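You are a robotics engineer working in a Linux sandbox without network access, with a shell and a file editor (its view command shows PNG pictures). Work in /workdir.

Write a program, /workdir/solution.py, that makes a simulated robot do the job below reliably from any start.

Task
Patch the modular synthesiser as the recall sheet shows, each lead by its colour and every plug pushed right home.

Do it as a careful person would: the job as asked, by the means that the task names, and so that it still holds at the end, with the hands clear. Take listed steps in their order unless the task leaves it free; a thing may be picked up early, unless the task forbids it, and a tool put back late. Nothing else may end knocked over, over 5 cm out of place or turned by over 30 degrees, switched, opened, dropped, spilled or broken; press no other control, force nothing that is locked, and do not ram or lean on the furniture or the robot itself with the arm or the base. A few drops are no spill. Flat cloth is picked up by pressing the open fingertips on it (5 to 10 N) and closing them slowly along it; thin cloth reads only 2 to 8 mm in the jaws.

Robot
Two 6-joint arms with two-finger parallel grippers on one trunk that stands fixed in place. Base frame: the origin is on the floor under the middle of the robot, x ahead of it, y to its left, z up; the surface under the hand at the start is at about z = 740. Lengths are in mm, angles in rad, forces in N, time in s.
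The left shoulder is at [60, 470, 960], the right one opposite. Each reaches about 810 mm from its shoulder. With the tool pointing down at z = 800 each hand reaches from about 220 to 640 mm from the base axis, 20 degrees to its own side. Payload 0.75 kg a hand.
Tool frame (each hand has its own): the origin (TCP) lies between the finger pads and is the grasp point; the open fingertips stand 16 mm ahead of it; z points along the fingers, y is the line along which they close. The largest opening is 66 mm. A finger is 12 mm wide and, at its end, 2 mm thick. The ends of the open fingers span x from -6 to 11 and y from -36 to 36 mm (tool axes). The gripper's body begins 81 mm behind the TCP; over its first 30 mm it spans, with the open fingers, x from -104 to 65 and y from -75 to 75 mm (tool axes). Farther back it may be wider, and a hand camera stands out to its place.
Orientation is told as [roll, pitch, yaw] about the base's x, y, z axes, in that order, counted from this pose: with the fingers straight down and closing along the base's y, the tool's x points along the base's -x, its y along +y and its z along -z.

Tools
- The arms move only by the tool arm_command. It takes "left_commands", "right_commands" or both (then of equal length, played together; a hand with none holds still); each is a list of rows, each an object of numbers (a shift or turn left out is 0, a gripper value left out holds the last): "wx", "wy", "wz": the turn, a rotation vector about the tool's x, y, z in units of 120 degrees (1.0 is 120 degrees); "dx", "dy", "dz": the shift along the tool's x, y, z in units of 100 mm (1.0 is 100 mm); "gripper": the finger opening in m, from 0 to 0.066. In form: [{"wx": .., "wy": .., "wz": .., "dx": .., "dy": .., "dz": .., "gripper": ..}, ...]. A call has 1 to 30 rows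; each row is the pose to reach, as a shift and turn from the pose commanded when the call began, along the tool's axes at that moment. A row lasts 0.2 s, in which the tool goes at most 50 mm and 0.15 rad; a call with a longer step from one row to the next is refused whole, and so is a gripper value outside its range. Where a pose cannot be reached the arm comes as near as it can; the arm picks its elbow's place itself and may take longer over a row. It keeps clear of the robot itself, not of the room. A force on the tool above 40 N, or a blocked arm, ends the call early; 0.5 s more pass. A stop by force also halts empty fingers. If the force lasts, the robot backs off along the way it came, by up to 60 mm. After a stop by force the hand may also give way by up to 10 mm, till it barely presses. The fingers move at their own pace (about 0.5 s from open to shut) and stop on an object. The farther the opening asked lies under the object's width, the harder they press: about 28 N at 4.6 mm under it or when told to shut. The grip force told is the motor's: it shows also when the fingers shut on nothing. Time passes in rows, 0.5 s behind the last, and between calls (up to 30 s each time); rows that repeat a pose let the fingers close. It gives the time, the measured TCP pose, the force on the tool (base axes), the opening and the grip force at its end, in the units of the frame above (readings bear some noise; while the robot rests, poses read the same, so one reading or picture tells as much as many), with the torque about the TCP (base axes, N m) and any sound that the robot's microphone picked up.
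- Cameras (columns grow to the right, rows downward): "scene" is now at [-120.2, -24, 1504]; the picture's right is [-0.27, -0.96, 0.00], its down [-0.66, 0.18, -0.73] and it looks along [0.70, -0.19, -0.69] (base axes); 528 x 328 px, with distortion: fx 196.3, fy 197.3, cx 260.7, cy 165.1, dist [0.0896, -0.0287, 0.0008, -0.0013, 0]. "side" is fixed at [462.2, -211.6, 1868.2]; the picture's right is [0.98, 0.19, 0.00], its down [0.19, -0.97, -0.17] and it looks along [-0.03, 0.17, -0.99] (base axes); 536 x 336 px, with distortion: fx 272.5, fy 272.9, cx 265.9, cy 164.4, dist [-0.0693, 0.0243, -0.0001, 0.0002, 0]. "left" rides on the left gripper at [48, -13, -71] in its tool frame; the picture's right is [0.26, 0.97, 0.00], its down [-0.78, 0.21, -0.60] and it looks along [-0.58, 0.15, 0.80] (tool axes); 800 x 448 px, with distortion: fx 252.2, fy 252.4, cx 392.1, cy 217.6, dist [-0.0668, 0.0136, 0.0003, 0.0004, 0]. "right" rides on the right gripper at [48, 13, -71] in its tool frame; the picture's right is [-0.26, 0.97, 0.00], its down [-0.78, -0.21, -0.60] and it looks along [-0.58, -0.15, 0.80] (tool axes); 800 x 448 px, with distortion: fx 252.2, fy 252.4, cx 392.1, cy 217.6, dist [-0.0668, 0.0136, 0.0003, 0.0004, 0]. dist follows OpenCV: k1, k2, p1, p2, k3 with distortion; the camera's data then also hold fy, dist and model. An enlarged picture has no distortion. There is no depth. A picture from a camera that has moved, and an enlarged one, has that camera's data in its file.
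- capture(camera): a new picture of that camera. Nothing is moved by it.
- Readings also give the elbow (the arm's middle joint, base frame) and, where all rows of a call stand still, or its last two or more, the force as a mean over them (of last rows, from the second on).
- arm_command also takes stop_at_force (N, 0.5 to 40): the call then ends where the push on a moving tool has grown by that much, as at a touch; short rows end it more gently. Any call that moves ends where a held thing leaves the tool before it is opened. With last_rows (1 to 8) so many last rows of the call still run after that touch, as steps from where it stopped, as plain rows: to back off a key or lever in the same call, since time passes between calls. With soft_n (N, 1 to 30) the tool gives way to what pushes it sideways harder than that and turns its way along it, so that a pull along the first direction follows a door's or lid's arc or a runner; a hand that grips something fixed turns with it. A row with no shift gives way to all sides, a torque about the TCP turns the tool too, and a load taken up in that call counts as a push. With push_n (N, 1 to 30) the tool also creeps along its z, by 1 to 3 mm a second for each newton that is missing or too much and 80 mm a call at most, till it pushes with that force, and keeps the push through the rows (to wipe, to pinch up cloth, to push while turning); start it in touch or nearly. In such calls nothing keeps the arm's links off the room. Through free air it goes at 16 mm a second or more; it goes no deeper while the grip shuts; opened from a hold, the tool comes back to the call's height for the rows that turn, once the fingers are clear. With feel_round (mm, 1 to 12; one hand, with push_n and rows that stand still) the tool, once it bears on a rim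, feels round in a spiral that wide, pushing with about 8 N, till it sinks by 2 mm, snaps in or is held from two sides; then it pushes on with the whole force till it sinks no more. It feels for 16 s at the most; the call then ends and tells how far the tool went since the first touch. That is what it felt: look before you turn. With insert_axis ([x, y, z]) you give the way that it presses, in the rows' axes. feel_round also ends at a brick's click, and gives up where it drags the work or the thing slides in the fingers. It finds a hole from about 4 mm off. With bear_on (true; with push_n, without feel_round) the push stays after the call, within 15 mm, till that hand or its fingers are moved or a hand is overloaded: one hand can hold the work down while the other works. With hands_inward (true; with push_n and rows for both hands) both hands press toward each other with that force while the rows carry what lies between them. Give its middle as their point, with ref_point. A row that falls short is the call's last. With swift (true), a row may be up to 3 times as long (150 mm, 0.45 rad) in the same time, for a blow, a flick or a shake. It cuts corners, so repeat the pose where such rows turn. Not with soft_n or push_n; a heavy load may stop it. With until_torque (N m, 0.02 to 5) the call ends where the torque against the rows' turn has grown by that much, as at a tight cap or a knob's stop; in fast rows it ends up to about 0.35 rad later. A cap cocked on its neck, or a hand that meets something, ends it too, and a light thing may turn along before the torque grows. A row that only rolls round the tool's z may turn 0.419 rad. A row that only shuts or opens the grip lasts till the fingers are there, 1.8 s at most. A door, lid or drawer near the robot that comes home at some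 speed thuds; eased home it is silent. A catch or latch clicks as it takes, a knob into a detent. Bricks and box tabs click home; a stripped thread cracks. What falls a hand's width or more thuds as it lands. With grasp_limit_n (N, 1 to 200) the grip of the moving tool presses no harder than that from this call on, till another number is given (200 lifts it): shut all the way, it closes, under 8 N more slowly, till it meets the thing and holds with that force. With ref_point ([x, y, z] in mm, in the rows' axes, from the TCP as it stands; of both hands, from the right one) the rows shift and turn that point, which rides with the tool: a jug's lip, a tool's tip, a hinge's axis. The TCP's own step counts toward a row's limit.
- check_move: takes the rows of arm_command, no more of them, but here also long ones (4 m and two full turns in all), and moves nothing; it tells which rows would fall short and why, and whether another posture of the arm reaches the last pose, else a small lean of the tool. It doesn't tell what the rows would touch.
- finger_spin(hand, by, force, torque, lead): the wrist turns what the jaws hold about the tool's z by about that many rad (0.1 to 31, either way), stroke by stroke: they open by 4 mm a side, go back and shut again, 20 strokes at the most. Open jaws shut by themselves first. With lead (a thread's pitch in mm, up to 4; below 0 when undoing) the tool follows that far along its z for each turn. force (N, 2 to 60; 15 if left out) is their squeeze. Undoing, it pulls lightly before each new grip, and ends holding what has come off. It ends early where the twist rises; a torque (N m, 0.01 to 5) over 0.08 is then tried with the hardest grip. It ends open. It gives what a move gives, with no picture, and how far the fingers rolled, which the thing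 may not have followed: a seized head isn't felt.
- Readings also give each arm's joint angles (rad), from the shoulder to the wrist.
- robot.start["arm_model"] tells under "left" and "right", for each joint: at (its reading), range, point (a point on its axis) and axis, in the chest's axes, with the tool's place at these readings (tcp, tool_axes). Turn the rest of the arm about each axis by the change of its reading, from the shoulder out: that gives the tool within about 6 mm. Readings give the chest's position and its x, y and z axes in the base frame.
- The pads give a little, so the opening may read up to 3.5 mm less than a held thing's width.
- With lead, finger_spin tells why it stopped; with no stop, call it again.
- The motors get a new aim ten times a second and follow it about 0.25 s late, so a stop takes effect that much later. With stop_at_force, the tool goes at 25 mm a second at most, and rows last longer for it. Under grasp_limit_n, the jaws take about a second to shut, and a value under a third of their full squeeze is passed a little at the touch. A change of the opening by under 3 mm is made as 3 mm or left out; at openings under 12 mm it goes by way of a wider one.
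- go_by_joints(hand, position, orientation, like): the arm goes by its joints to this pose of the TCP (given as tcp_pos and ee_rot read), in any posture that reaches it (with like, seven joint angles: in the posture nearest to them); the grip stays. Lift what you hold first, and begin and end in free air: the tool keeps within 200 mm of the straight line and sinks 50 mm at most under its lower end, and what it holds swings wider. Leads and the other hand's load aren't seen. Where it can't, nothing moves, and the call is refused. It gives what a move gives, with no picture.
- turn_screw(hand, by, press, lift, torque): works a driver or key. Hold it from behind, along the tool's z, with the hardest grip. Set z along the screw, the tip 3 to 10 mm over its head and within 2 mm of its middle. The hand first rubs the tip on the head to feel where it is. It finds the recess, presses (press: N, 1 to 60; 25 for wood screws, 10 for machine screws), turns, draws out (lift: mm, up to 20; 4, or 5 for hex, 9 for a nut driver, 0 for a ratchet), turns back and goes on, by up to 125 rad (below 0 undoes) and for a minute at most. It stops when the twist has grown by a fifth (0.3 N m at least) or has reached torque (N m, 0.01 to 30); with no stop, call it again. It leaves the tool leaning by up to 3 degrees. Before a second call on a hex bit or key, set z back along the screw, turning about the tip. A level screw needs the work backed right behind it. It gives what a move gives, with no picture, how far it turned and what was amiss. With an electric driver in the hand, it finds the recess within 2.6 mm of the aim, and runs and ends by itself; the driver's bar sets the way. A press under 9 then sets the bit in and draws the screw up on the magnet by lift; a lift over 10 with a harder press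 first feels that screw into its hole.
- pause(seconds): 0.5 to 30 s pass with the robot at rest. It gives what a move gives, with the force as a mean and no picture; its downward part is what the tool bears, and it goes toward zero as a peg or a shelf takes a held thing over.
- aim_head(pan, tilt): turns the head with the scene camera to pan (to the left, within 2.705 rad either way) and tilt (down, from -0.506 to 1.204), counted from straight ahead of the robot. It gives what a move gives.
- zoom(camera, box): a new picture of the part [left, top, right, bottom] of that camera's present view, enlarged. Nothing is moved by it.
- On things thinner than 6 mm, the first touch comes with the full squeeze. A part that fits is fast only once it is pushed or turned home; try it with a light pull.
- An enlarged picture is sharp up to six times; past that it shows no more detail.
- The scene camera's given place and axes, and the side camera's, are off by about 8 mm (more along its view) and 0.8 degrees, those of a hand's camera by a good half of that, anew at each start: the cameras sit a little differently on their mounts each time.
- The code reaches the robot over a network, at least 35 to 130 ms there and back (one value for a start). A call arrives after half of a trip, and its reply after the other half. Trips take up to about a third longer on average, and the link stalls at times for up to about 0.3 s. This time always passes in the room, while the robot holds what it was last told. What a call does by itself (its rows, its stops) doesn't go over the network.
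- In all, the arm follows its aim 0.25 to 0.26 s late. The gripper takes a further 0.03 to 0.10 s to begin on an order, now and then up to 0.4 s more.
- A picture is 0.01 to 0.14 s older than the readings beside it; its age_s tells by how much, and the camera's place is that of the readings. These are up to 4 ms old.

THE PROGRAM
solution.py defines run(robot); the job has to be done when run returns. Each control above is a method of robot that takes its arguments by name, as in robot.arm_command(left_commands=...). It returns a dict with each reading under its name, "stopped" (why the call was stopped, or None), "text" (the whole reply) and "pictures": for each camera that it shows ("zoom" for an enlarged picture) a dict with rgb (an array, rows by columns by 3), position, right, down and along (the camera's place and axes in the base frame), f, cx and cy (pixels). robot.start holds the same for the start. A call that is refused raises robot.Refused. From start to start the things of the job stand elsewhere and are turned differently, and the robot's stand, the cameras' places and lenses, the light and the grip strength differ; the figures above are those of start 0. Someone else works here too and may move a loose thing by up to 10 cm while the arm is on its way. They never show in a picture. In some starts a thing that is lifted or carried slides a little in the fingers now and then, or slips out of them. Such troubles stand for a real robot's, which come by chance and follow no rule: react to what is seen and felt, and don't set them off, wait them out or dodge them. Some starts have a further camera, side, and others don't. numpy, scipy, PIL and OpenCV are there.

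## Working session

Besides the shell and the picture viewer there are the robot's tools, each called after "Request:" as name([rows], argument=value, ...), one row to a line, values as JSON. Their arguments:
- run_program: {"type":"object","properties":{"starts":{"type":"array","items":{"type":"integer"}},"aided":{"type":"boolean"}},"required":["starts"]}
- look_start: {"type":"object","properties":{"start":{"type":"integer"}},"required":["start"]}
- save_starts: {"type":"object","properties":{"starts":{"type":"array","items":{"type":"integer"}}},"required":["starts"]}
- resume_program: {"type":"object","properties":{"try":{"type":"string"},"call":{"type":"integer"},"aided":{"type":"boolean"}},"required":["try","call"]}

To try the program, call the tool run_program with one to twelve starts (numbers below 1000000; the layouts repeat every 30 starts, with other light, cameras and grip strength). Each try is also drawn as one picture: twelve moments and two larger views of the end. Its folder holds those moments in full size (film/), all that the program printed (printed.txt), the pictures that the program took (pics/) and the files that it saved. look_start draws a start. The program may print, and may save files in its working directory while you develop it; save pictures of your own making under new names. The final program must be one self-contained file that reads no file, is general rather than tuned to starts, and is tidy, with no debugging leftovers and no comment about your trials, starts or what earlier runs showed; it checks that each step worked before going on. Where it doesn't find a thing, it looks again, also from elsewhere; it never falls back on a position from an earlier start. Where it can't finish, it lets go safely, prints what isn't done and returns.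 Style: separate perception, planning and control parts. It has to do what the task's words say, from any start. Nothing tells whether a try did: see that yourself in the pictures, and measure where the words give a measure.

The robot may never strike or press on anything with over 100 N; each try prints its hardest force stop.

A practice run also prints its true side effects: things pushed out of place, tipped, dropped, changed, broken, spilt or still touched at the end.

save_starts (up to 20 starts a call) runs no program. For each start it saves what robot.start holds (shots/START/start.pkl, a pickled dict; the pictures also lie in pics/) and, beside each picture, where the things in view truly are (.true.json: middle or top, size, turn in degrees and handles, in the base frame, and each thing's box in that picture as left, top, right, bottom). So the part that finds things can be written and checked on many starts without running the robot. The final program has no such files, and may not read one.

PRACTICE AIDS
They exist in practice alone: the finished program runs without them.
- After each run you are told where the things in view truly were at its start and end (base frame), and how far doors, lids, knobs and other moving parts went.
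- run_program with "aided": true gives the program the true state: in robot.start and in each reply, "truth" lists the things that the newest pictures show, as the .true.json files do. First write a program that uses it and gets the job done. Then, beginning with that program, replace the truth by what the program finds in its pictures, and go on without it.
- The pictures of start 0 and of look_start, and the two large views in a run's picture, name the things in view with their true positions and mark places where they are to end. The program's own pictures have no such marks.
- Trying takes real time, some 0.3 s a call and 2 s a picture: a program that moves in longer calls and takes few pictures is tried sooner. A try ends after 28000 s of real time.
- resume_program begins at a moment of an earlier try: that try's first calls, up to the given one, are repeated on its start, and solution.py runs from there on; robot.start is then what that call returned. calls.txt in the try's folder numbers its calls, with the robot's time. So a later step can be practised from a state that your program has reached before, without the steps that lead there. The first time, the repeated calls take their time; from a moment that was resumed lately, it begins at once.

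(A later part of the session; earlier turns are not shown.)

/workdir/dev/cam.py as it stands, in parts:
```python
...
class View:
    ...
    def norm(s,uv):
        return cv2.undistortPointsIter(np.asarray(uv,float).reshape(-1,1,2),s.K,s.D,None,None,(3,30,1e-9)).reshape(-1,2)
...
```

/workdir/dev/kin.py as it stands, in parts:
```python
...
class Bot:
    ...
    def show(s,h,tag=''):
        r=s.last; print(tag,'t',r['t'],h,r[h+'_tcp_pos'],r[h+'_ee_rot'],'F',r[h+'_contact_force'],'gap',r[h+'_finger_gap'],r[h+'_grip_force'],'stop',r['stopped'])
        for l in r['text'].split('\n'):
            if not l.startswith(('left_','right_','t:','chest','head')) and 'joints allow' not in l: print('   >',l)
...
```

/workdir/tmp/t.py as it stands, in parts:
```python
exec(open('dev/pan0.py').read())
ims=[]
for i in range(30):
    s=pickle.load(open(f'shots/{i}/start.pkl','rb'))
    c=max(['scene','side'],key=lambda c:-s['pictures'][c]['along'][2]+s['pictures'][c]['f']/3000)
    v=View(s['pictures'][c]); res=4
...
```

View /workdir/tmp/a.png

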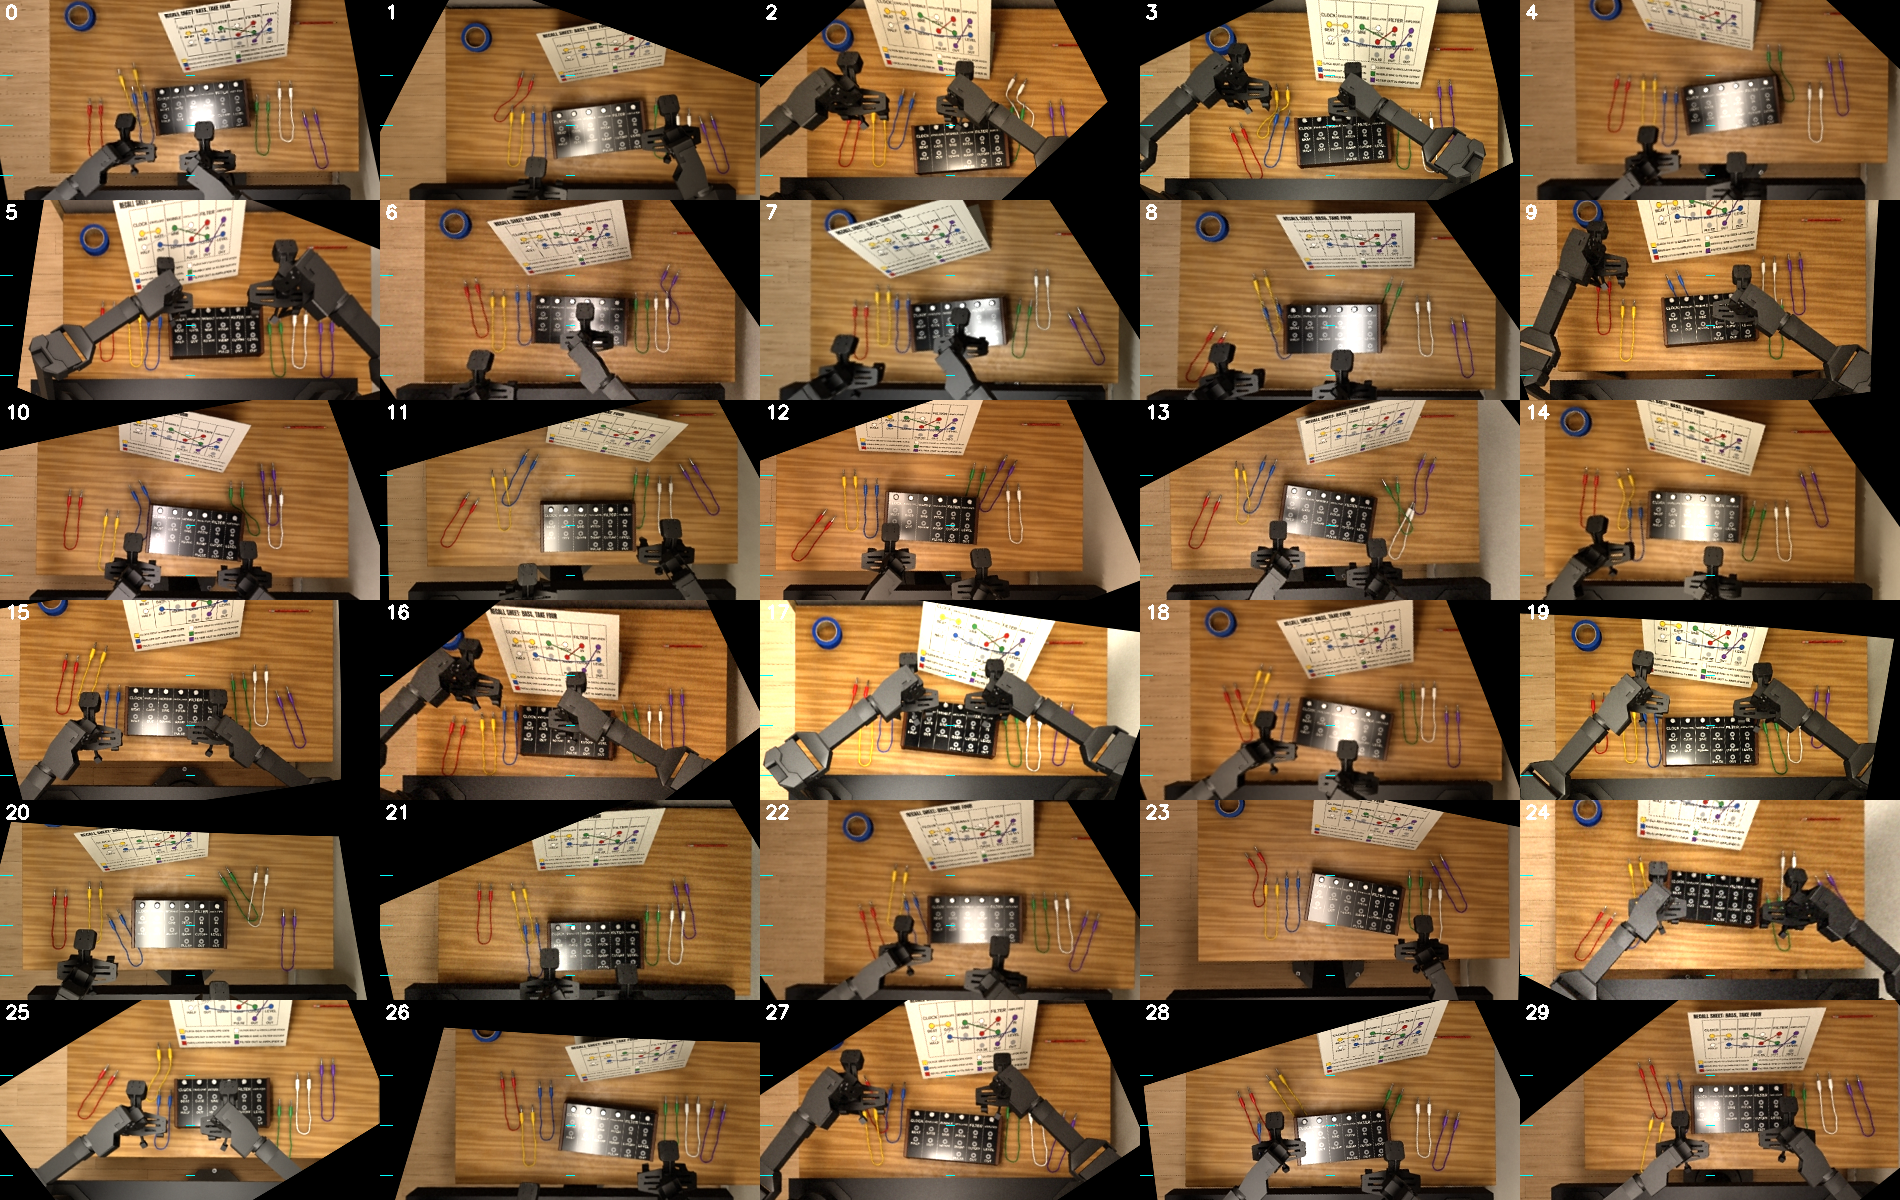

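```bash
mkdir -p /workdir/src; cd /workdir; cat > src/a_head.py <<'E'
"""Patch the modular synthesiser as its recall sheet shows."""
import itertools
from dataclasses import dataclass, field

import cv2
import numpy as np
from scipy import ndimage
from scipy.optimize import least_squares
from scipy.spatial.transform import Rotation

# --------------------------------------------------------------------------------------------------
# Geometry (mm, rad; a pose is a 4 x 4 matrix)
# --------------------------------------------------------------------------------------------------

UP = np.array([0.0, 0.0, 1.0])
FINGERS_DOWN = np.diag([-1.0, 1.0, -1.0])
deg = np.radians


def unit(v):
    v = np.asarray(v, float)
    return v / np.linalg.norm(v, axis=-1, keepdims=True)


def distance(a, b):
    return np.linalg.norm(np.subtract(a, b), axis=-1)


def angle_between(a, b):
    return np.arccos(np.clip(unit(a) @ unit(b), -1.0, 1.0))


def wrap(angle):
    return (angle + np.pi) % (2 * np.pi) - np.pi


def turn(vector):
    return cv2.Rodrigues(np.asarray(vector, float))[0]


def turn_vector(matrix):
    return Rotation.from_matrix(matrix).as_rotvec()


def turn_y(angle):
    c, s = np.cos(angle), np.sin(angle)
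    return np.array([[c, 0.0, s], [0.0, 1.0, 0.0], [-s, 0.0, c]])


def turn_z(angle):
    c, s = np.cos(angle), np.sin(angle)
    return np.array([[c, -s, 0.0], [s, c, 0.0], [0.0, 0.0, 1.0]])


def turn_onto(a, b):
    """The smallest rotation that takes direction a to direction b."""
    axis = np.cross(unit(a), unit(b))
    return turn(axis / max(np.linalg.norm(axis), 1e-9) * angle_between(a, b))


def pose(axes=np.eye(3), place=(0.0, 0.0, 0.0)):
    matrix = np.eye(4)
    matrix[:3, :3], matrix[:3, 3] = axes, place
    return matrix


def inverse(matrix):
    return pose(matrix[:3, :3].T, -matrix[:3, :3].T @ matrix[:3, 3])


def apply(matrix, points):
    return np.asarray(points, float) @ matrix[:3, :3].T + matrix[:3, 3]


def shifted(matrix, shift):
    return pose(matrix[:3, :3], matrix[:3, 3] + shift)


def nudge(six):
    return pose(turn(six[:3]), six[3:])


def blend(a, b, share):
    between = turn_vector(a[:3, :3].T @ b[:3, :3])
    return pose(a[:3, :3] @ turn(between * share), a[:3, 3] + (b[:3, 3] - a[:3, 3]) * share)


def gap_between(a, b):
    """Distance and angle between two poses."""
    cosine = (np.trace(a[:3, :3].T @ b[:3, :3]) - 1) / 2
    return distance(a[:3, 3], b[:3, 3]), np.arccos(np.clip(cosine, -1.0, 1.0))


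def heading(azimuth):
    return np.array([np.cos(azimuth), np.sin(azimuth), 0.0])


E
cat > src/b_arm.py <<'E'
# --------------------------------------------------------------------------------------------------
# Arm model
# --------------------------------------------------------------------------------------------------

SIDES = ("left", "right")
UPPER_ARM, UPPER_ARM_BEND = np.hypot(300.0, 60.0), np.arctan2(60.0, 300.0)
FOREARM, WRIST_TO_TCP = 300.0, 199.7


class ArmModel:
    """Kinematics of one arm: as its motors read it, and as it truly stands once calibrated."""

    # joint offsets, turn and shift of the shoulder, turn and shift of the camera on its mount
    ERROR_SPREAD = np.r_[deg([1.5, 1.0, 1.0, 4.0, 3.0, 2.0]), deg([0.7, 0.7, 0.1]), [2.0] * 3,
                         deg([0.6] * 3), [3.0] * 3]

    def __init__(self, side, start):
        told = start["arm_model"][side]
        self.side = side
        self.sign = -1 if side == "left" else 1
        self.shoulder = np.add(start["chest position"], told["point"][1])
        self.low, self.high = np.delete(np.array(told["range"]), 2, axis=0).T
        along = unit([-0.5792, -0.1552 * self.sign, 0.8003])
        right = unit([-0.2588 * self.sign, 0.9659, 0.0])
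        self.told_mount = pose(np.c_[right, np.cross(along, right), along], [48.0, 12.7 * self.sign, -70.8])
        self.set_errors(np.zeros(len(self.ERROR_SPREAD)))

    def set_errors(self, errors):
        self.errors = errors
        self.offsets = errors[:6]
        self.base = pose(place=self.shoulder) @ nudge(errors[6:12]) @ pose(place=-self.shoulder)
        self.mount = nudge(errors[12:18]) @ self.told_mount

    def chain(self, joints):
        """Elbow, wrist and tool pose of an ideal arm."""
        waist = turn_z(self.sign * joints[0])
        elbow = self.shoulder + (waist @ turn_y(joints[1] + UPPER_ARM_BEND))[:, 2] * UPPER_ARM
        forearm = waist @ turn_y(joints[1] + joints[2])
        wrist = elbow + forearm[:, 2] * FOREARM
        axes = forearm @ turn_z(self.sign * joints[3]) @ turn_y(joints[4]) @ turn_z(self.sign * joints[5])
        return elbow, wrist, pose(axes, wrist + axes[:, 2] * WRIST_TO_TCP)

    def read_pose(self, joints):
        return self.chain(joints)[2]

    def true_pose(self, joints):
        return self.base @ self.chain(joints + self.offsets)[2]

    def true_camera(self, told_camera, joints):
        told = self.read_pose(joints) @ self.told_mount
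        return told_camera @ inverse(told) @ self.true_pose(joints) @ self.mount

    def ideal_joints(self, tool):
        reach = tool[:3, 3] - tool[:3, 2] * WRIST_TO_TCP - self.shoulder
        span = np.linalg.norm(reach)
        if not 60.0 < span < UPPER_ARM + FOREARM - 1.0:
            return []
        waist = np.arctan2(reach[1], reach[0])
        slope = np.arctan2(np.hypot(reach[0], reach[1]), reach[2])
        upper = slope - np.arccos((UPPER_ARM ** 2 + span ** 2 - FOREARM ** 2) / (2 * UPPER_ARM * span))
        fore = slope + np.arccos((FOREARM ** 2 + span ** 2 - UPPER_ARM ** 2) / (2 * FOREARM * span))
        rest = (turn_z(waist) @ turn_y(fore)).T @ tool[:3, :3]
        roll, bend = np.arctan2(rest[1, 2], rest[0, 2]), np.arccos(np.clip(rest[2, 2], -1.0, 1.0))
        spin = np.arctan2(rest[2, 1], -rest[2, 0])
        lift = upper - UPPER_ARM_BEND
        return [np.array([self.sign * waist, lift, fore - lift, self.sign * wrap(roll + flip),
                          -bend if flip else bend, self.sign * wrap(spin + flip)]) for flip in (0.0, np.pi)]

    def postures(self, tool, margin=0.08):
        """The joint readings at which the tool truly stands at this pose."""
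        found = [joints - self.offsets for joints in self.ideal_joints(inverse(self.base) @ tool)]
        return [joints for joints in found if self.margin(joints) > margin]

    def posture_near(self, tool, joints, margin=0.03):
        return min(self.postures(tool, margin), key=lambda q: np.abs(q - joints).max(), default=None)

    def margin(self, joints):
        """How far the posture is from the joints' stops and from a stretched elbow."""
        return min((joints - self.low).min(), (self.high - joints).min(), joints[2] - UPPER_ARM_BEND - 0.2)


E
cat > tmp/col.py <<'E'
exec(open('dev/pan0.py').read())
import json
try: import matplotlib; print('mpl')
except Exception as e: print(e)
cols={'red':(255,0,0),'blue':(0,80,255),'green':(0,200,0),'yellow':(230,200,0),'white':(255,255,255),'purple':(200,0,255)}
im=np.full((700,1400,3),40,np.uint8); Z=[]
for i in range(30):
  s=pickle.load(open(f'shots/{i}/start.pkl','rb'))
  for c in ['left','right']:
    rgb=cv2.GaussianBlur(s['pictures'][c]['rgb'].astype(np.float32),(0,0),0.7); L=np.log(rgb+4); a=L[...,0]-L[...,1]; b=L[...,2]-L[...,1]
    w=(a>0.25)&(a<0.75)&(b<-0.3)&(b>-1.2)&(rgb[...,1]>40); wa,wb,wg=np.median(a[w]),np.median(b[w]),np.median(L[...,1][w])
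    # sheet / text white
    k=(np.abs(a-0.1)<0.2)&(np.abs(b+0.15)<0.3)&(L[...,1]>wg+0.3)
    Z.append((i,c,wa,wb,np.exp(wg),np.median(a[k]) if k.sum()>50 else np.nan,np.median(b[k]) if k.sum()>50 else np.nan))
    def dot(x,y,g,col):
        cv2.circle(im,(int(400+(x-wa)*180),int(430-(y-wb)*180)),1,col,-1); cv2.circle(im,(int(1050+(y-wb)*150),int(250-(g-wg)*180)),1,col,-1)
    idx=np.random.default_rng(0).choice(np.flatnonzero(w),40)
    for j in idx: dot(a.flat[j],b.flat[j],L[...,1].flat[j],(150,100,50))
    for t in json.load(open(f'shots/{i}/pics/000_{c}.true.json'))['things']:
        if 'plug' in t['name'] and 'box' in t:
            l,tp,r,bt=t['box']
            if min(r-l,bt-tp)<12: continue
            y,x=int(tp*.55+bt*.45),(l+r)//2
            for dy in(-1,1):
                for dx in (-2,0,2): dot(a[y+dy,x+dx],b[y+dy,x+dx],L[y+dy,x+dx,1],cols[t['name'].split()[0]])
for k in range(-2,3):
    cv2.putText(im,str(k),(400+k*180,690),0,.5,(255,255,255));cv2.putText(im,str(k),(5,430-k*180),0,.5,(255,255,255));cv2.putText(im,str(k),(1050+k*150,690),0,.5,(255,255,255));cv2.putText(im,str(k),(1380,250-k*180),0,.5,(255,255,255))
cv2.imwrite('tmp/a.png',im[:,:,::-1])
Z=np.array([z[2:] for z in Z]); print(np.nanmean(Z,0),np.nanstd(Z,0),np.nanmin(Z,0),np.nanmax(Z,0),np.nanstd(Z[:,0]-Z[:,3]),np.nanstd(Z[:,1]-Z[:,4]))
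E
python3 tmp/col.py
```

```text
No module named 'matplotlib'Traceback (most recent call last):
  File "/workdir/tmp/col.py", line 25, in <module>
    for dx in (-2,0,2): dot(a[y+dy,x+dx],b[y+dy,x+dx],L[y+dy,x+dx,1],cols[t['name'].split()[0]])
                            ~^^^^^^^^^^^
IndexError: index 801 is out of bounds for axis 1 with size 800
```

View /workdir/tmp/a.png

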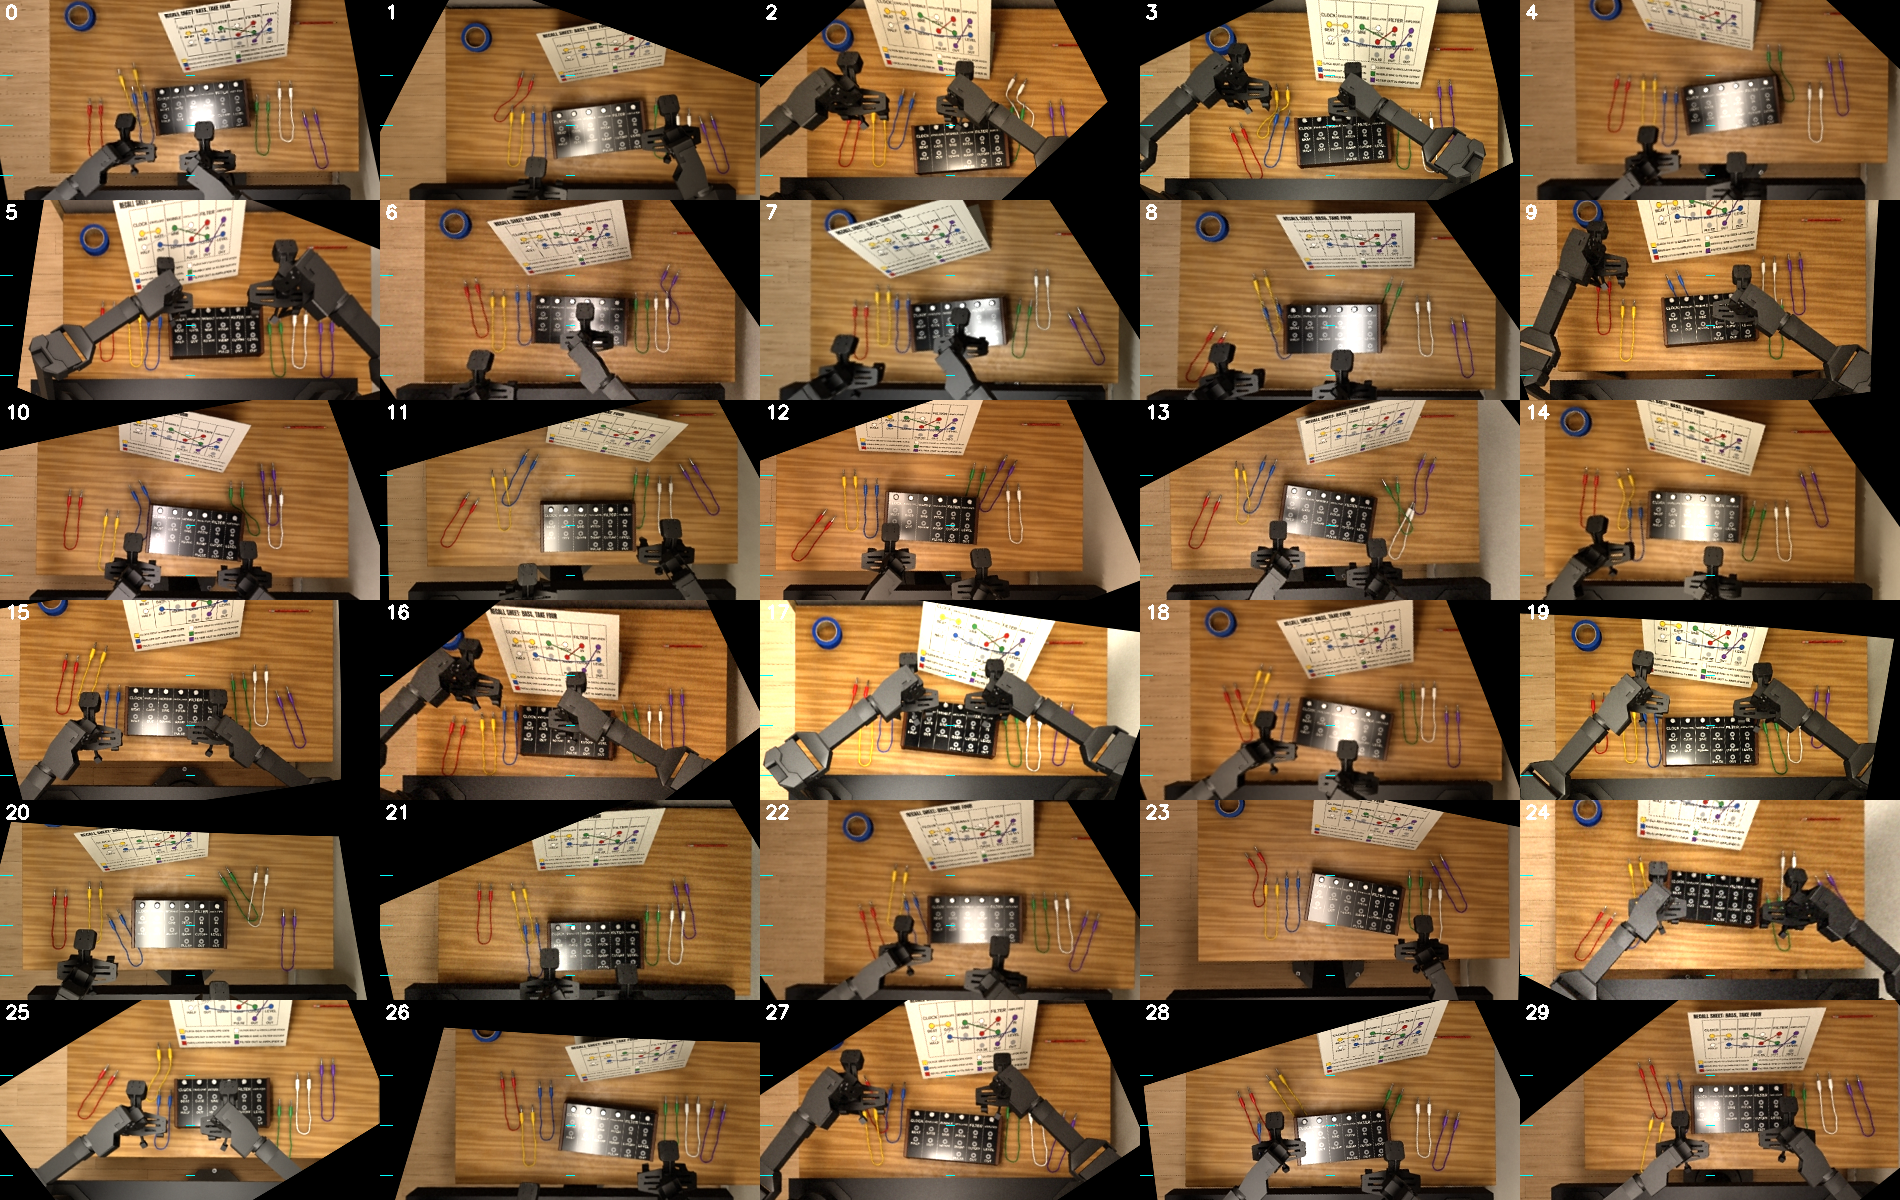

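```bash
cd /workdir; sed -i 's/if min(r-l,bt-tp)<12: continue/if min(r-l,bt-tp)<12 or l<2 or tp<2 or r>797 or bt>445: continue/' tmp/col.py; python3 tmp/col.py && python3 -c "
import cv2; a=cv2.imread('tmp/a.png'); cv2.imwrite('tmp/b.png',cv2.resize(a,None,fx=.8,fy=.8,interpolation=cv2.INTER_AREA))"
```

```text
No module named 'matplotlib'
[  0.36  -0.64 103.48   0.11  -0.16] [ 0.03  0.06 11.53  0.03  0.03] [ 0.29 -0.78 80.81  0.03 -0.28] [  0.5   -0.41 140.39   0.23  -0.1 ] 0.017923405 0.044865265
```

View /workdir/tmp/b.png

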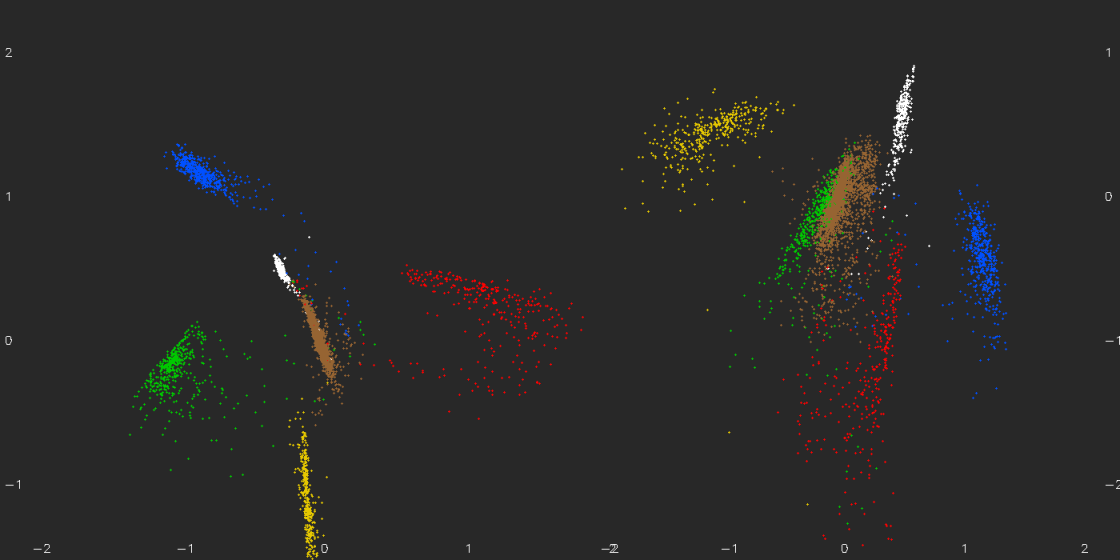

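```bash
cd /workdir; cat > src/c_view.py <<'E'
# --------------------------------------------------------------------------------------------------
# Perception: pictures
# --------------------------------------------------------------------------------------------------

class View:
    """A picture with its lens and the pose of its camera (x right, y down, z along the view)."""

    def __init__(self, picture):
        self.rgb = np.asarray(picture["rgb"], np.float32)
        self.size = np.array(self.rgb.shape[1::-1])
        self.focal = np.array([picture["f"], picture.get("fy") or picture["f"]], float)
        self.centre = np.array([picture["cx"], picture["cy"]], float)
        self.bend = np.zeros(5) if picture.get("dist") is None else np.asarray(picture["dist"], float)
        u, _, v = np.linalg.svd(np.c_[picture["right"], picture["down"], picture["along"]])
        self.told = pose(u @ v, picture["position"])
        self.camera = self.told
        self.joints = None

    @property
    def eye(self):
        return self.camera[:3, 3]

    def project(self, points, camera=None):
        """Pixels of points; those behind the camera land far outside the picture."""
        local = apply(inverse(self.camera if camera is None else camera), points)
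        depth = np.maximum(local[..., 2], 1e-3)
        x, y = np.clip(local[..., 0] / depth, -4, 4), np.clip(local[..., 1] / depth, -4, 4)
        k1, k2, p1, p2, k3 = self.bend
        r = np.minimum(x * x + y * y, 5.0)
        gain = 1 + r * (k1 + r * (k2 + r * k3))
        bent = np.stack([x * gain + 2 * p1 * x * y + p2 * (r + 2 * x * x),
                         y * gain + p1 * (r + 2 * y * y) + 2 * p2 * x * y], axis=-1)
        return np.where(local[..., 2:] > 1.0, bent * self.focal + self.centre, -1e4)

    def rays(self, pixels):
        pixels = np.asarray(pixels, float)
        lens = np.array([[self.focal[0], 0, self.centre[0]], [0, self.focal[1], self.centre[1]], [0, 0, 1]])
        flat = cv2.undistortPointsIter(pixels.reshape(-1, 1, 2), lens, self.bend, None, None,
                                       (cv2.TERM_CRITERIA_COUNT, 30, 0)).reshape(-1, 2)
        return unit(np.c_[flat, np.ones(len(flat))] @ self.camera[:3, :3].T).reshape(pixels.shape[:-1] + (3,))

    def on_level(self, pixels, height):
        rays = self.rays(pixels)
        return self.eye + rays * ((height - self.eye[2]) / np.minimum(rays[..., 2:], -1e-6))

    def shows(self, points, border=0.0):
        pixels = self.project(points)
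        return np.all((pixels >= border) & (pixels <= self.size - 1 - border), axis=-1)

    def scale_at(self, point):
        """Pixels to the millimetre at this point."""
        return self.focal[0] / max((point - self.eye) @ self.camera[:3, 2], 1.0)

    def flatten(self, image, frame, xs, ys):
        """The image as it lies on the x-y plane of a frame; rows follow xs, columns follow ys."""
        grid = np.stack(np.broadcast_arrays(xs[:, None], ys[None, :], 0.0), axis=-1)
        return sample(image, self.project(apply(frame, grid)))


def sample(image, pixels):
    """Image values at pixels (an array of two or three dimensions); zero outside the image."""
    pixels = np.asarray(pixels, np.float32)
    if pixels.ndim == 2:
        return sample(image, pixels[None])[0]
    return cv2.remap(image, pixels[..., 0], pixels[..., 1], cv2.INTER_LINEAR)


def peak_offset(before, at, after):
    return (after - before) / np.maximum(2 * (2 * at - before - after), 1e-9)


E
cat > src/d_panel.py <<'E'
# --------------------------------------------------------------------------------------------------
# Perception: the synthesiser's panel
# --------------------------------------------------------------------------------------------------
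# The panel frame lies on the panel between the middle jacks: x to the back, y to the left, z up.

TABLE_Z, PANEL_Z = 740.0, 803.0
COLUMN_PITCH, ROW_PITCH = 56.0, 43.0
RING_INNER, RING_OUTER = 3.9, 9.0
MODULES = {"CLOCK": ("BEAT", "HALF"), "ENVELOPE": ("GATE", "OUT"), "WOBBLE": ("SINE", "SQUARE"),
           "OSCILLATOR": ("PITCH", "RAMP", "PULSE"), "FILTER": ("IN", "CUTOFF", "OUT"),
           "AMPLIFIER": ("IN", "LEVEL", "OUT")}
JACK_NAMES = [f"{module} {jack}" for module, jacks in MODULES.items() for jack in jacks]
JACK_CELLS = np.array([(row, column) for column, jacks in enumerate(MODULES.values()) for row in range(len(jacks))])
JACKS = np.c_[(1 - JACK_CELLS[:, 0]) * ROW_PITCH, (2.5 - JACK_CELLS[:, 1]) * COLUMN_PITCH, np.zeros(len(JACK_CELLS))]


def find_rings(view, frame, half_x, half_y, step, least):
    """Jack rings on the x-y plane of a frame, as rows of x, y and likeness."""
    xs, ys = np.arange(-half_x, half_x, step), np.arange(-half_y, half_y, step)
    flat = view.flatten(view.rgb.mean(axis=2), frame, xs, ys)
    half = int(12.0 / step)
    radius = np.hypot(*np.mgrid[-half:half + 1, -half:half + 1]) * step
    ring = np.clip((radius - RING_INNER) / step + 0.5, 0, 1) * np.clip((RING_OUTER - radius) / step + 0.5, 0, 1)
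    match = cv2.matchTemplate(flat, ring.astype(np.float32), cv2.TM_CCOEFF_NORMED)
    variance = cv2.blur(flat * flat, ring.shape) - cv2.blur(flat, ring.shape) ** 2
    match[variance[half:-half, half:-half] < 16.0] = 0.0
    peaks = (match == ndimage.maximum_filter(match, 2 * half)) & (match > least)
    i, j = np.nonzero(peaks[1:-1, 1:-1])
    i, j = i + 1, j + 1
    x = xs[i + half] + step * peak_offset(match[i - 1, j], match[i, j], match[i + 1, j])
    y = ys[j + half] + step * peak_offset(match[i, j - 1], match[i, j], match[i, j + 1])
    return np.c_[x, y, match[i, j]]


def grow_lattice(points, first, second):
    """Row and column numbers of the points that lie on the lattice through two neighbours in a row."""
    across = points[second] - points[first]
    down = np.array([across[1], -across[0]]) * ROW_PITCH / COLUMN_PITCH
    cells = (points - points[first]) @ np.linalg.inv(np.array([down, across]))
    members = np.zeros(len(points), bool)
    for span in (1, 2, 3, 5, 5):
        whole = np.round(cells)
        members = (distance(cells, whole) < 0.22) & (np.abs(whole) <= [2, span]).all(axis=1)
        if members.sum() >= 6 and (np.unique(whole[members, 0], return_counts=True)[1] >= 2).sum() >= 2:
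            mapping = cv2.findHomography(points[members], whole[members])[0]
            if mapping is not None:
                cells = cv2.perspectiveTransform(points[None], mapping)[0]
    members &= distance(cells, np.round(cells)) < 0.1
    return np.flatnonzero(members), np.round(cells[members]).astype(int)


def name_rings(points):
    """Pairs of ring and jack numbers, if the rings fit the panel's layout in one way only."""
    best = (0, 0, [])
    for first, second in itertools.permutations(range(len(points)), 2):
        across = points[second] - points[first]
        if not (0.7 * COLUMN_PITCH < -across[1] < 1.3 * COLUMN_PITCH and abs(across[0]) < 0.55 * -across[1]):
            continue
        rings, cells = grow_lattice(points, first, second)
        fits = [np.argwhere(((cells + shift)[:, None] == JACK_CELLS[None]).all(axis=2))
                for shift in itertools.product(range(3), range(5))]
        fits.sort(key=len, reverse=True)
        if len(fits[0]) > best[0]:
            best = (len(fits[0]), len(fits[1]), [(rings[ring], jack) for ring, jack in fits[0]])
    return np.array(best[2]) if best[0] >= 9 and best[0] > best[1] else None


def fit_camera(view, points, pixels, camera):
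    def errors(six):
        return (view.project(points, camera @ nudge(six)) - pixels).ravel()
    fit = least_squares(errors, np.zeros(6), loss="soft_l1", f_scale=0.3, x_scale=[0.01] * 3 + [2.0] * 3)
    return camera @ nudge(fit.x), np.sqrt(np.mean(fit.fun ** 2))


@dataclass
class PanelSighting:
    view: View
    jacks: np.ndarray
    pixels: np.ndarray
    camera_on_panel: np.ndarray


def sight_panel(view):
    """Where the camera stands over the panel, from the jack rings; None if too few of them show."""
    frame = pose(place=[450.0, 0.0, PANEL_Z])
    rings = find_rings(view, frame, 280.0, 380.0, 1.0, 0.52)
    rings = rings[np.argsort(-rings[:, 2])[:30]]
    pairs = name_rings(rings[:, :2])
    if pairs is None:
        return None
    jacks, found = pairs[:, 1], apply(frame, rings[pairs[:, 0]] * [1, 1, 0])
    frame = pose(place=found.mean(axis=0) - JACKS[jacks].mean(axis=0))
    camera, _ = fit_camera(view, JACKS[jacks], view.project(found), inverse(frame) @ view.camera)
    for _ in range(2):
        frame = view.camera @ inverse(camera)
        rings = find_rings(view, frame, 65.0, 162.0, 0.5, 0.7) * [1, 1, 0]
        near, jacks = np.nonzero(distance(rings[:, None], JACKS[None]) < 3.0)
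        if len(jacks) < 8:
            return None
        pixels = view.project(apply(frame, rings[near]))
        camera, error = fit_camera(view, JACKS[jacks], pixels, camera)
    return PanelSighting(view, jacks, pixels, camera) if error < 0.002 * view.focal[0] else None


def calibrate(arms, sightings):
    """Fit both arms' errors and the panel's place to the sightings; returns the panel frame and the misfits."""
    count = len(ArmModel.ERROR_SPREAD)
    seen = [(arms[side], sighting) for side in arms for sighting in sightings[side]]
    guess = np.mean([(s.view.camera @ inverse(s.camera_on_panel))[:2, 3] for _, s in seen], axis=0)

    def unpack(values):
        for number, arm in enumerate(arms.values()):
            arm.set_errors(values[3 + number * count:][:count] * ArmModel.ERROR_SPREAD)
        return pose(turn_z(values[2] / 100), [guess[0] + values[0], guess[1] + values[1], PANEL_Z])

    def misfits(values):
        panel, rows = unpack(values), []
        for arm, sighting in seen:
            truly = inverse(panel) @ arm.true_camera(sighting.view.told, sighting.view.joints)
            slip = truly @ inverse(sighting.camera_on_panel)
            spin = (slip[[2, 0, 1], [1, 2, 0]] - slip[[1, 2, 0], [2, 0, 1]]) / 2
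            rows.append(np.r_[spin / deg(0.15), slip[:3, 3] / 0.7])
        return np.array(rows)

    start = np.concatenate([np.zeros(3)] + [arm.errors / ArmModel.ERROR_SPREAD for arm in arms.values()])
    fit = least_squares(lambda values: np.r_[misfits(values).ravel(), values[3:]], start, loss="soft_l1", f_scale=2.0)
    return unpack(fit.x), np.sqrt((misfits(fit.x) ** 2).mean(axis=1))


E
cat > dev/load.py <<'E'
import glob, pickle, sys, time, json
for _f in sorted(glob.glob('/workdir/src/*.py')): exec(compile(open(_f).read(),_f,'exec'))
np.set_printoptions(precision=2,suppress=True,linewidth=200)
def start(i): return pickle.load(open(f'/workdir/shots/{i}/start.pkl','rb'))
def rundir(n): return glob.glob(f'/workdir/runs/{int(n):03d}_*')[0]
def save(name,im): cv2.imwrite('/workdir/tmp/'+name,np.clip(im,0,255).astype(np.uint8)[...,::-1] if im.ndim==3 else np.clip(im,0,255).astype(np.uint8))
E
cat > tmp/t.py <<'E'
exec(open('dev/load.py').read())
L=pickle.load(open('runs/006_start0/log.pkl','rb')); s=start(0)
arms={h:ArmModel(h,s) for h in SIDES}; S={h:[] for h in SIDES}
t0=time.time()
for l in L:
    if l['tag']!='panel': continue
    v=View(l['pic']); v.joints=np.delete(l['state'][l['cam']+'_joint angles'],2); r=sight_panel(v); print(len(r.jacks) if r else None,end=' ')
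    if r: S[l['cam']].append(r)
print(time.time()-t0)
P,m=calibrate(arms,S); print(P,m,time.time()-t0)
for a in arms.values(): print(np.degrees(a.errors[:9]),a.errors[9:12],np.degrees(a.errors[12:15]),a.errors[15:])
for i in range(30):
    s=start(i); o=[]
    for h in SIDES:
        v=View(s['pictures'][h]); r=sight_panel(v)
        if r: T=v.camera@inverse(r.camera_on_panel); o.append((h[0],len(r.jacks),[int(x) for x in T[:3,3]],round(np.degrees(np.arctan2(T[1,0],T[0,0])))))
    print(i,o)
E
python3 tmp/t.py
```

```text
12 13 13 11 12 None 13 13 13 12 12 11 13 15 14 None 13 None 14 13 12 12 13 15 2.8579578399658203
[[  0.99  -0.1    0.   456.71]
 [  0.1    0.99   0.   -50.38]
 [  0.     0.     1.   803.  ]
 [  0.     0.     0.     1.  ]] [0.72 0.49 0.59 0.48 0.4  0.39 0.39 2.05 0.27 0.5  0.37 0.4  0.22 0.19 0.29 0.44 0.22 0.26 0.28 0.15 0.16] 4.4454123973846436
[-2.34 -0.29 -0.18  5.16  3.32 -0.74 -0.73  0.24  0.01] [ 0.38 -0.1  -0.39] [0.12 0.47 0.07] [-1.11  0.59  6.59]
[ 1.81  0.64 -0.04 -3.81 -0.24 -0.02 -0.24 -0.7   0.01] [-0.35  0.12  1.61] [ 0.62  0.58 -0.  ] [-2.88  0.53  2.03]
0 [('r', 10, [444, -43, 804], 4)]
1 [('l', 14, [354, -89, 799], 10)]
2 []
3 [('r', 13, [322, -47, 791], 3)]
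4 [('l', 8, [443, -112, 802], 5), ('r', 11, [461, -130, 805], 8)]
5 [('r', 14, [351, -97, 792], 2)]
6 [('l', 11, [424, -47, 790], 0), ('r', 14, [397, -69, 800], -2)]
7 [('l', 13, [403, -56, 807], 7), ('r', 14, [403, -52, 787], 8)]
8 [('l', 15, [383, -29, 795], -1), ('r', 11, [405, -44, 795], 0)]
9 [('r', 14, [389, -11, 791], 4)]
10 [('l', 13, [395, 17, 788], -2), ('r', 11, [380, -3, 799], -3)]
11 [('l', 13, [354, -82, 814], 0)]
12 [('l', 13, [407, 46, 811], -2), ('r', 9, [429, 60, 804], -6)]
13 [('l', 12, [428, 3, 801], -8), ('r', 12, [413, 0, 794], -9)]
14 [('l', 12, [390, 83, 777], -8), ('r', 10, [387, 70, 805], 1)]
15 [('l', 11, [449, 68, 806], -1), ('r', 11, [440, 46, 790], 0)]
16 [('r', 14, [332, 6, 802], -3)]
17 [('l', 13, [337, 6, 801], -9), ('r', 14, [352, -1, 794], -4)]
18 [('l', 12, [369, -44, 790], -8), ('r', 13, [353, -31, 808], -8)]
19 []
20 [('l', 12, [417, 57, 785], 1), ('r', 12, [387, 50, 798], -1)]
21 [('l', 13, [301, -106, 811], 1), ('r', 15, [322, -111, 797], 2)]
22 [('l', 11, [423, -86, 800], 3), ('r', 11, [439, -102, 801], 6)]
23 [('r', 12, [488, -85, 800], -10)]
24 []
25 [('r', 10, [482, -98, 806], 1)]
26 [('l', 11, [414, -109, 787], -3), ('r', 8, [425, -147, 797], -8)]
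27 []
28 [('r', 14, [360, -55, 796], 6)]
29 [('l', 9, [447, -72, 784], 1), ('r', 11, [454, -87, 793], 0)]
```

```bash
cd /workdir; cat > src/m_rig.py <<'E'
# --------------------------------------------------------------------------------------------------
# Control: the hands
# --------------------------------------------------------------------------------------------------

ROW_TIME, ROW_SHIFT, ROW_TURN, MOST_ROWS = 0.2, 46.0, 0.14, 30
DROOP = np.array([0.0, 0.008, 0.008, 0.0, 0.0, 0.0])  # how far the joints come to rest below their aim


class Setback(Exception):
    """A step did not work; the job goes on from what is seen next."""


class Hand:
    """The latest readings of one arm, and the pose that its motors aim at."""

    def __init__(self, side, start):
        self.side = side
        self.model = ArmModel(side, start)
        self.take(start)
        self.guess_aim()

    def take(self, reply):
        self.joints = np.delete(np.array(reply[f"{self.side}_joint angles"], float), 2)
        self.read = pose(Rotation.from_euler("xyz", reply[f"{self.side}_ee_rot"]).as_matrix() @ FINGERS_DOWN,
                         reply[f"{self.side}_tcp_pos"])
        self.gap = reply[f"{self.side}_finger_gap"]
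        self.force = np.array(reply.get(f"{self.side}_mean force") or reply[f"{self.side}_contact_force"], float)

    def guess_aim(self):
        self.aim = self.aim_for(self.joints)

    def aim_for(self, joints):
        return self.model.read_pose(joints - DROOP)

    @property
    def pose(self):
        return self.read @ inverse(self.model.read_pose(self.joints)) @ self.model.true_pose(self.joints)

    def row(self, aim, gap=None):
        step = inverse(self.aim) @ aim
        values = np.r_[turn_vector(step[:3, :3]) / deg(120), step[:3, 3] / 100]
        row = dict(zip(("wx", "wy", "wz", "dx", "dy", "dz"), map(float, values)))
        return row if gap is None else dict(row, gripper=gap / 1000)


class Rig:
    """Motions of the two hands, and their cameras."""

    def __init__(self, robot):
        self.robot = robot
        self.hands = {side: Hand(side, robot.start) for side in SIDES}
        self.reply = robot.start

    def call(self, name, **arguments):
        try:
            reply = getattr(self.robot, name)(**arguments)
        except self.robot.Refused as refusal:
            raise Setback(f"{name} was refused: {refusal}") from refusal
        if "left_tcp_pos" in reply:
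            self.reply = reply
            for hand in self.hands.values():
                hand.take(reply)
        return reply

    def pause(self, seconds):
        self.call("pause", seconds=seconds)

    def look(self, hand, box=None):
        """A picture from the hand's camera, or of a box in its view, with the camera's true pose."""
        if box is None:
            reply = self.call("capture", camera=hand.side)
        else:
            reply = self.call("zoom", camera=hand.side, box=[int(round(edge)) for edge in box])
        view = View(next(iter(reply["pictures"].values())))
        view.joints = hand.joints
        view.camera = hand.model.true_camera(view.told, view.joints)
        return view

    def play(self, aims, gap=None, **options):
        """Runs each hand's list of aims as the rows of one call; tells whether they ran to their end."""
        rows = {f"{hand.side}_commands": [hand.row(aim, gap) for aim in path] for hand, path in aims.items()}
        stopped = self.call("arm_command", **rows, **options)["stopped"]
        for hand, path in aims.items():
            hand.aim = path[-1]
            if stopped:
                hand.guess_aim()
        return not stopped

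    def grip(self, hand, gap, rows=2, **options):
        self.play({hand: [hand.aim] * rows}, gap, **options)

    def jump(self, hand, joints):
        aim = hand.aim_for(joints)
        reply = self.call("go_by_joints", hand=hand.side, position=aim[:3, 3].tolist(),
                          orientation=Rotation.from_matrix(aim[:3, :3] @ FINGERS_DOWN).as_euler("xyz").tolist(),
                          like=np.insert(joints, 2, 0.0).tolist())
        hand.aim = aim
        if reply["stopped"]:
            hand.guess_aim()
            raise Setback(f"the {hand.side} arm was stopped: {reply['stopped']}")

    def follow(self, paths, speed=200.0, gap=None, **options):
        """Moves the hands together along lists of postures, easing in and out."""
        timed = {hand: Timetable([hand.aim] + [hand.aim_for(joints) for joints in path], speed)
                 for hand, path in paths.items()}
        count = max(table.rows for table in timed.values())
        aims = {hand: table.aims(count) for hand, table in timed.items()}
        return all(self.play({hand: path[first:first + MOST_ROWS] for hand, path in aims.items()}, gap, **options)
                   for first in range(0, count, MOST_ROWS))

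    def correct(self, hand, target, share=1.0):
        """Shifts the aim by what the hand still lacks of a true pose."""
        goal = blend(hand.aim, hand.aim @ inverse(hand.pose) @ target, share)
        shift, angle = gap_between(hand.aim, goal)
        count = int(max(shift / 10.0, angle / 0.05)) + 1
        return self.play({hand: [blend(hand.aim, goal, (row + 1) / count) for row in range(count)] + [goal]})

    def settle(self, hand, target, within=1.5, tries=4):
        for _ in range(tries):
            shift, angle = gap_between(hand.pose, target)
            if shift < within and angle < deg(within):
                break
            self.correct(hand, target)
        return gap_between(hand.pose, target)[0]


class Timetable:
    """A path of poses, cut into rows that keep the speed and the limits of a row."""

    def __init__(self, poses, speed):
        steps = np.array([gap_between(a, b) for a, b in zip(poses, poses[1:])])
        costs = np.maximum(steps[:, 0] / min(speed * ROW_TIME, ROW_SHIFT), steps[:, 1] / ROW_TURN) + 1e-6
        self.poses, self.costs = poses, np.r_[0.0, np.cumsum(costs)]
        self.rows = int(np.ceil(self.costs[-1])) + (3 if self.costs[-1] > 3 else 1)

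    def aims(self, count):
        rows = np.arange(count)
        ramp = min(count - self.costs[-1], count / 2)
        paces = np.minimum(np.minimum(rows + 1, count - rows) / (ramp + 1), 1.0)
        places = np.interp(np.cumsum(paces) / paces.sum() * self.costs[-1], self.costs, np.arange(len(self.poses)))
        lows = np.minimum(places.astype(int), len(self.poses) - 2)
        return [blend(self.poses[low], self.poses[low + 1], place - low) for low, place in zip(lows, places)]


E
cat > dev/dbg.py <<'E'
import pickle, time
np.set_printoptions(precision=2,suppress=True,linewidth=200)
LOG=[]
def show(rig,hand,tag=''):
    r=rig.reply; print(tag,'t',r['t'],hand.side,'true',hand.pose[:3,3],'aim-read',hand.aim[:3,3]-hand.read[:3,3],'F',hand.force,'gap',hand.gap,r[hand.side+'_grip_force'],'stop',r['stopped'])
    for l in r['text'].split('\n'):
        if not l.startswith(('left_','right_','t:','chest','head')) and 'joints allow' not in l: print('   >',l)
def plugs(r,col): return [t for t in r.get('truth',[]) if t['name']==col+' patch plug']
def line(hand,target,q=None):
    q=hand.joints if q is None else q; a=hand.model.true_pose(q); d,an=gap_between(a,target); n=int(max(d/15,an/0.08))+1; out=[]
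    for i in range(n):
        q=hand.model.posture_near(blend(a,target,(i+1)/n),q); assert q is not None,('unreachable',target[:3,3],i,n); out.append(q)
    return out
def jline(a,b,n=30): return [a+(b-a)*(i+1)/n for i in range(n)]
def tool_axes(az,tilt,roll): return turn_z(az)@turn_y(-tilt)@FINGERS_DOWN@turn_z(roll)
def best_q(hand,T): return min(hand.model.postures(T),key=lambda q:abs(q[3]),default=None)
def aimed(hand,eye,target,row=95,ref=None):
    m=hand.model; ray=m.mount[:3,:3]@unit([0,(row-217.6)/252,1]); al=unit(np.subtract(target,eye)); out=[]
    for a in deg(np.arange(0,360,10)):
        R=turn(al*a)@turn_onto(ray,al); T=pose(R,eye-R@m.mount[:3,3])
        for q in m.postures(T,0.1): out.append((abs(q[3])+.5*abs(q[5]) if ref is None else np.abs(q-ref).sum(),q))
    return min(out,key=lambda x:x[0])[1] if out else None
def park(rig,hand): rig.jump(hand,best_q(hand,pose(tool_axes(0,0.3,0),[330,-450*hand.model.sign,1050])))
def calib(rig):
    S={s:[] for s in SIDES}; c=np.array([410,-20,PANEL_Z]); park(rig,rig.hands['left'])
    for side in ('right','left'):
        h=rig.hands[side]; m=h.model; ray=m.mount[:3,:3]@unit([0,-0.42,1])
        for az,tilt,roll,dist in [(30,40,150,330),(75,45,-150,280),(50,20,60,250),(15,15,0,250),(80,30,-20,230),(45,25,-70,240)]:
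            R=tool_axes(deg(az)*m.sign,deg(tilt),deg(roll)*m.sign); q=None
            for extra in (0,30,60,-30):
                T=pose(R,c-R@ray*(dist+extra)-R@m.mount[:3,3]); q=best_q(h,T)
                if q is not None and T[2,3]>900: break
            if q is None: print('no pose',az,tilt,roll); continue
            try: rig.jump(h,q)
            except Setback as e: print(e); continue
            rig.pause(0.5); v=rig.look(h); s=sight_panel(v); print(side,az,tilt,roll,None if s is None else len(s.jacks),(h.joints-q)*1000)
            if s: S[side].append(s); c=np.r_[(v.camera@inverse(s.camera_on_panel))[:2,3],PANEL_Z]
        park(rig,h)
    P,m=calibrate({s:h.model for s,h in rig.hands.items()},S); print('panel',P[:3,3],np.degrees(np.arctan2(P[1,0],P[0,0])),m)
    for h in rig.hands.values(): a=h.model; print(np.degrees(a.errors[:9]),a.errors[9:12],np.degrees(a.errors[12:15]),a.errors[15:])
    return P
def keep(v,tag,**k): LOG.append(dict(tag=tag,rgb=v.rgb.astype(np.uint8),view={a:b for a,b in v.__dict__.items() if a!='rgb'},**k)); return v
E
cat > dev/ex5.py <<'E'
def run(robot):
    t0=time.time(); rig=Rig(robot); L,R=rig.hands['left'],rig.hands['right']
    try:
        P=calib(rig); print('real',time.time()-t0); LOG.append(dict(tag='cal',P=P,err={s:h.model.errors for s,h in rig.hands.items()}))
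        r=rig.call('capture',camera='scene'); t=plugs(r,'red')[0]; c=np.array(t['centre']); az=deg(t['yaw']-90); print(t)
        T=pose(tool_axes(az,0,0),c+[0,0,11]-heading(az)*5)
        rig.jump(L,best_q(L,shifted(T,[0,0,90]))); rig.grip(L,36); rig.pause(.5); keep(rig.look(L),'over'); keep(rig.look(L,[300,40,500,200]),'overz')
        rig.follow({L:line(L,shifted(T,[0,0,12]))},100); show(rig,L,'low'); 
        for i in range(3): rig.correct(L,shifted(T,[0,0,12])); print(L.pose[:3,3]-T[:3,3])
        rig.correct(L,T); show(rig,L,'at'); keep(rig.look(L),'at'); rig.grip(L,0,4); show(rig,L,'shut'); keep(rig.look(L),'shut')
        rig.follow({L:line(L,shifted(T,[-60,-40,200]))},150); show(rig,L,'up')
        H=pose(tool_axes(az,deg(70),0),[440,250,1330])
        rig.follow({L:line(L,H)},150); show(rig,L,'high')
        for i in range(12):
            if i%4==0: rig.call('capture',camera='scene')
            rig.pause(.5); print(rig.reply['t'],[(p['centre'],p['yaw'],p['tilt']) for p in plugs(rig.reply,'red')])
        rig.jump(R,aimed(R,[380,-150,1130],[400,250,1120])); rig.pause(.5); keep(rig.look(R),'hang'); keep(rig.look(R,[200,0,600,230]),'hangz')
        for i in range(4): rig.pause(.5); print(rig.reply['t'],[(p['centre'],p['yaw'],p['tilt']) for p in plugs(rig.reply,'red')])
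    finally:
        print('real',time.time()-t0); pickle.dump(LOG,open('log.pkl','wb'))
E
cat src/*.py dev/dbg.py dev/ex5.py > solution.py
```

```text
(no output)
```

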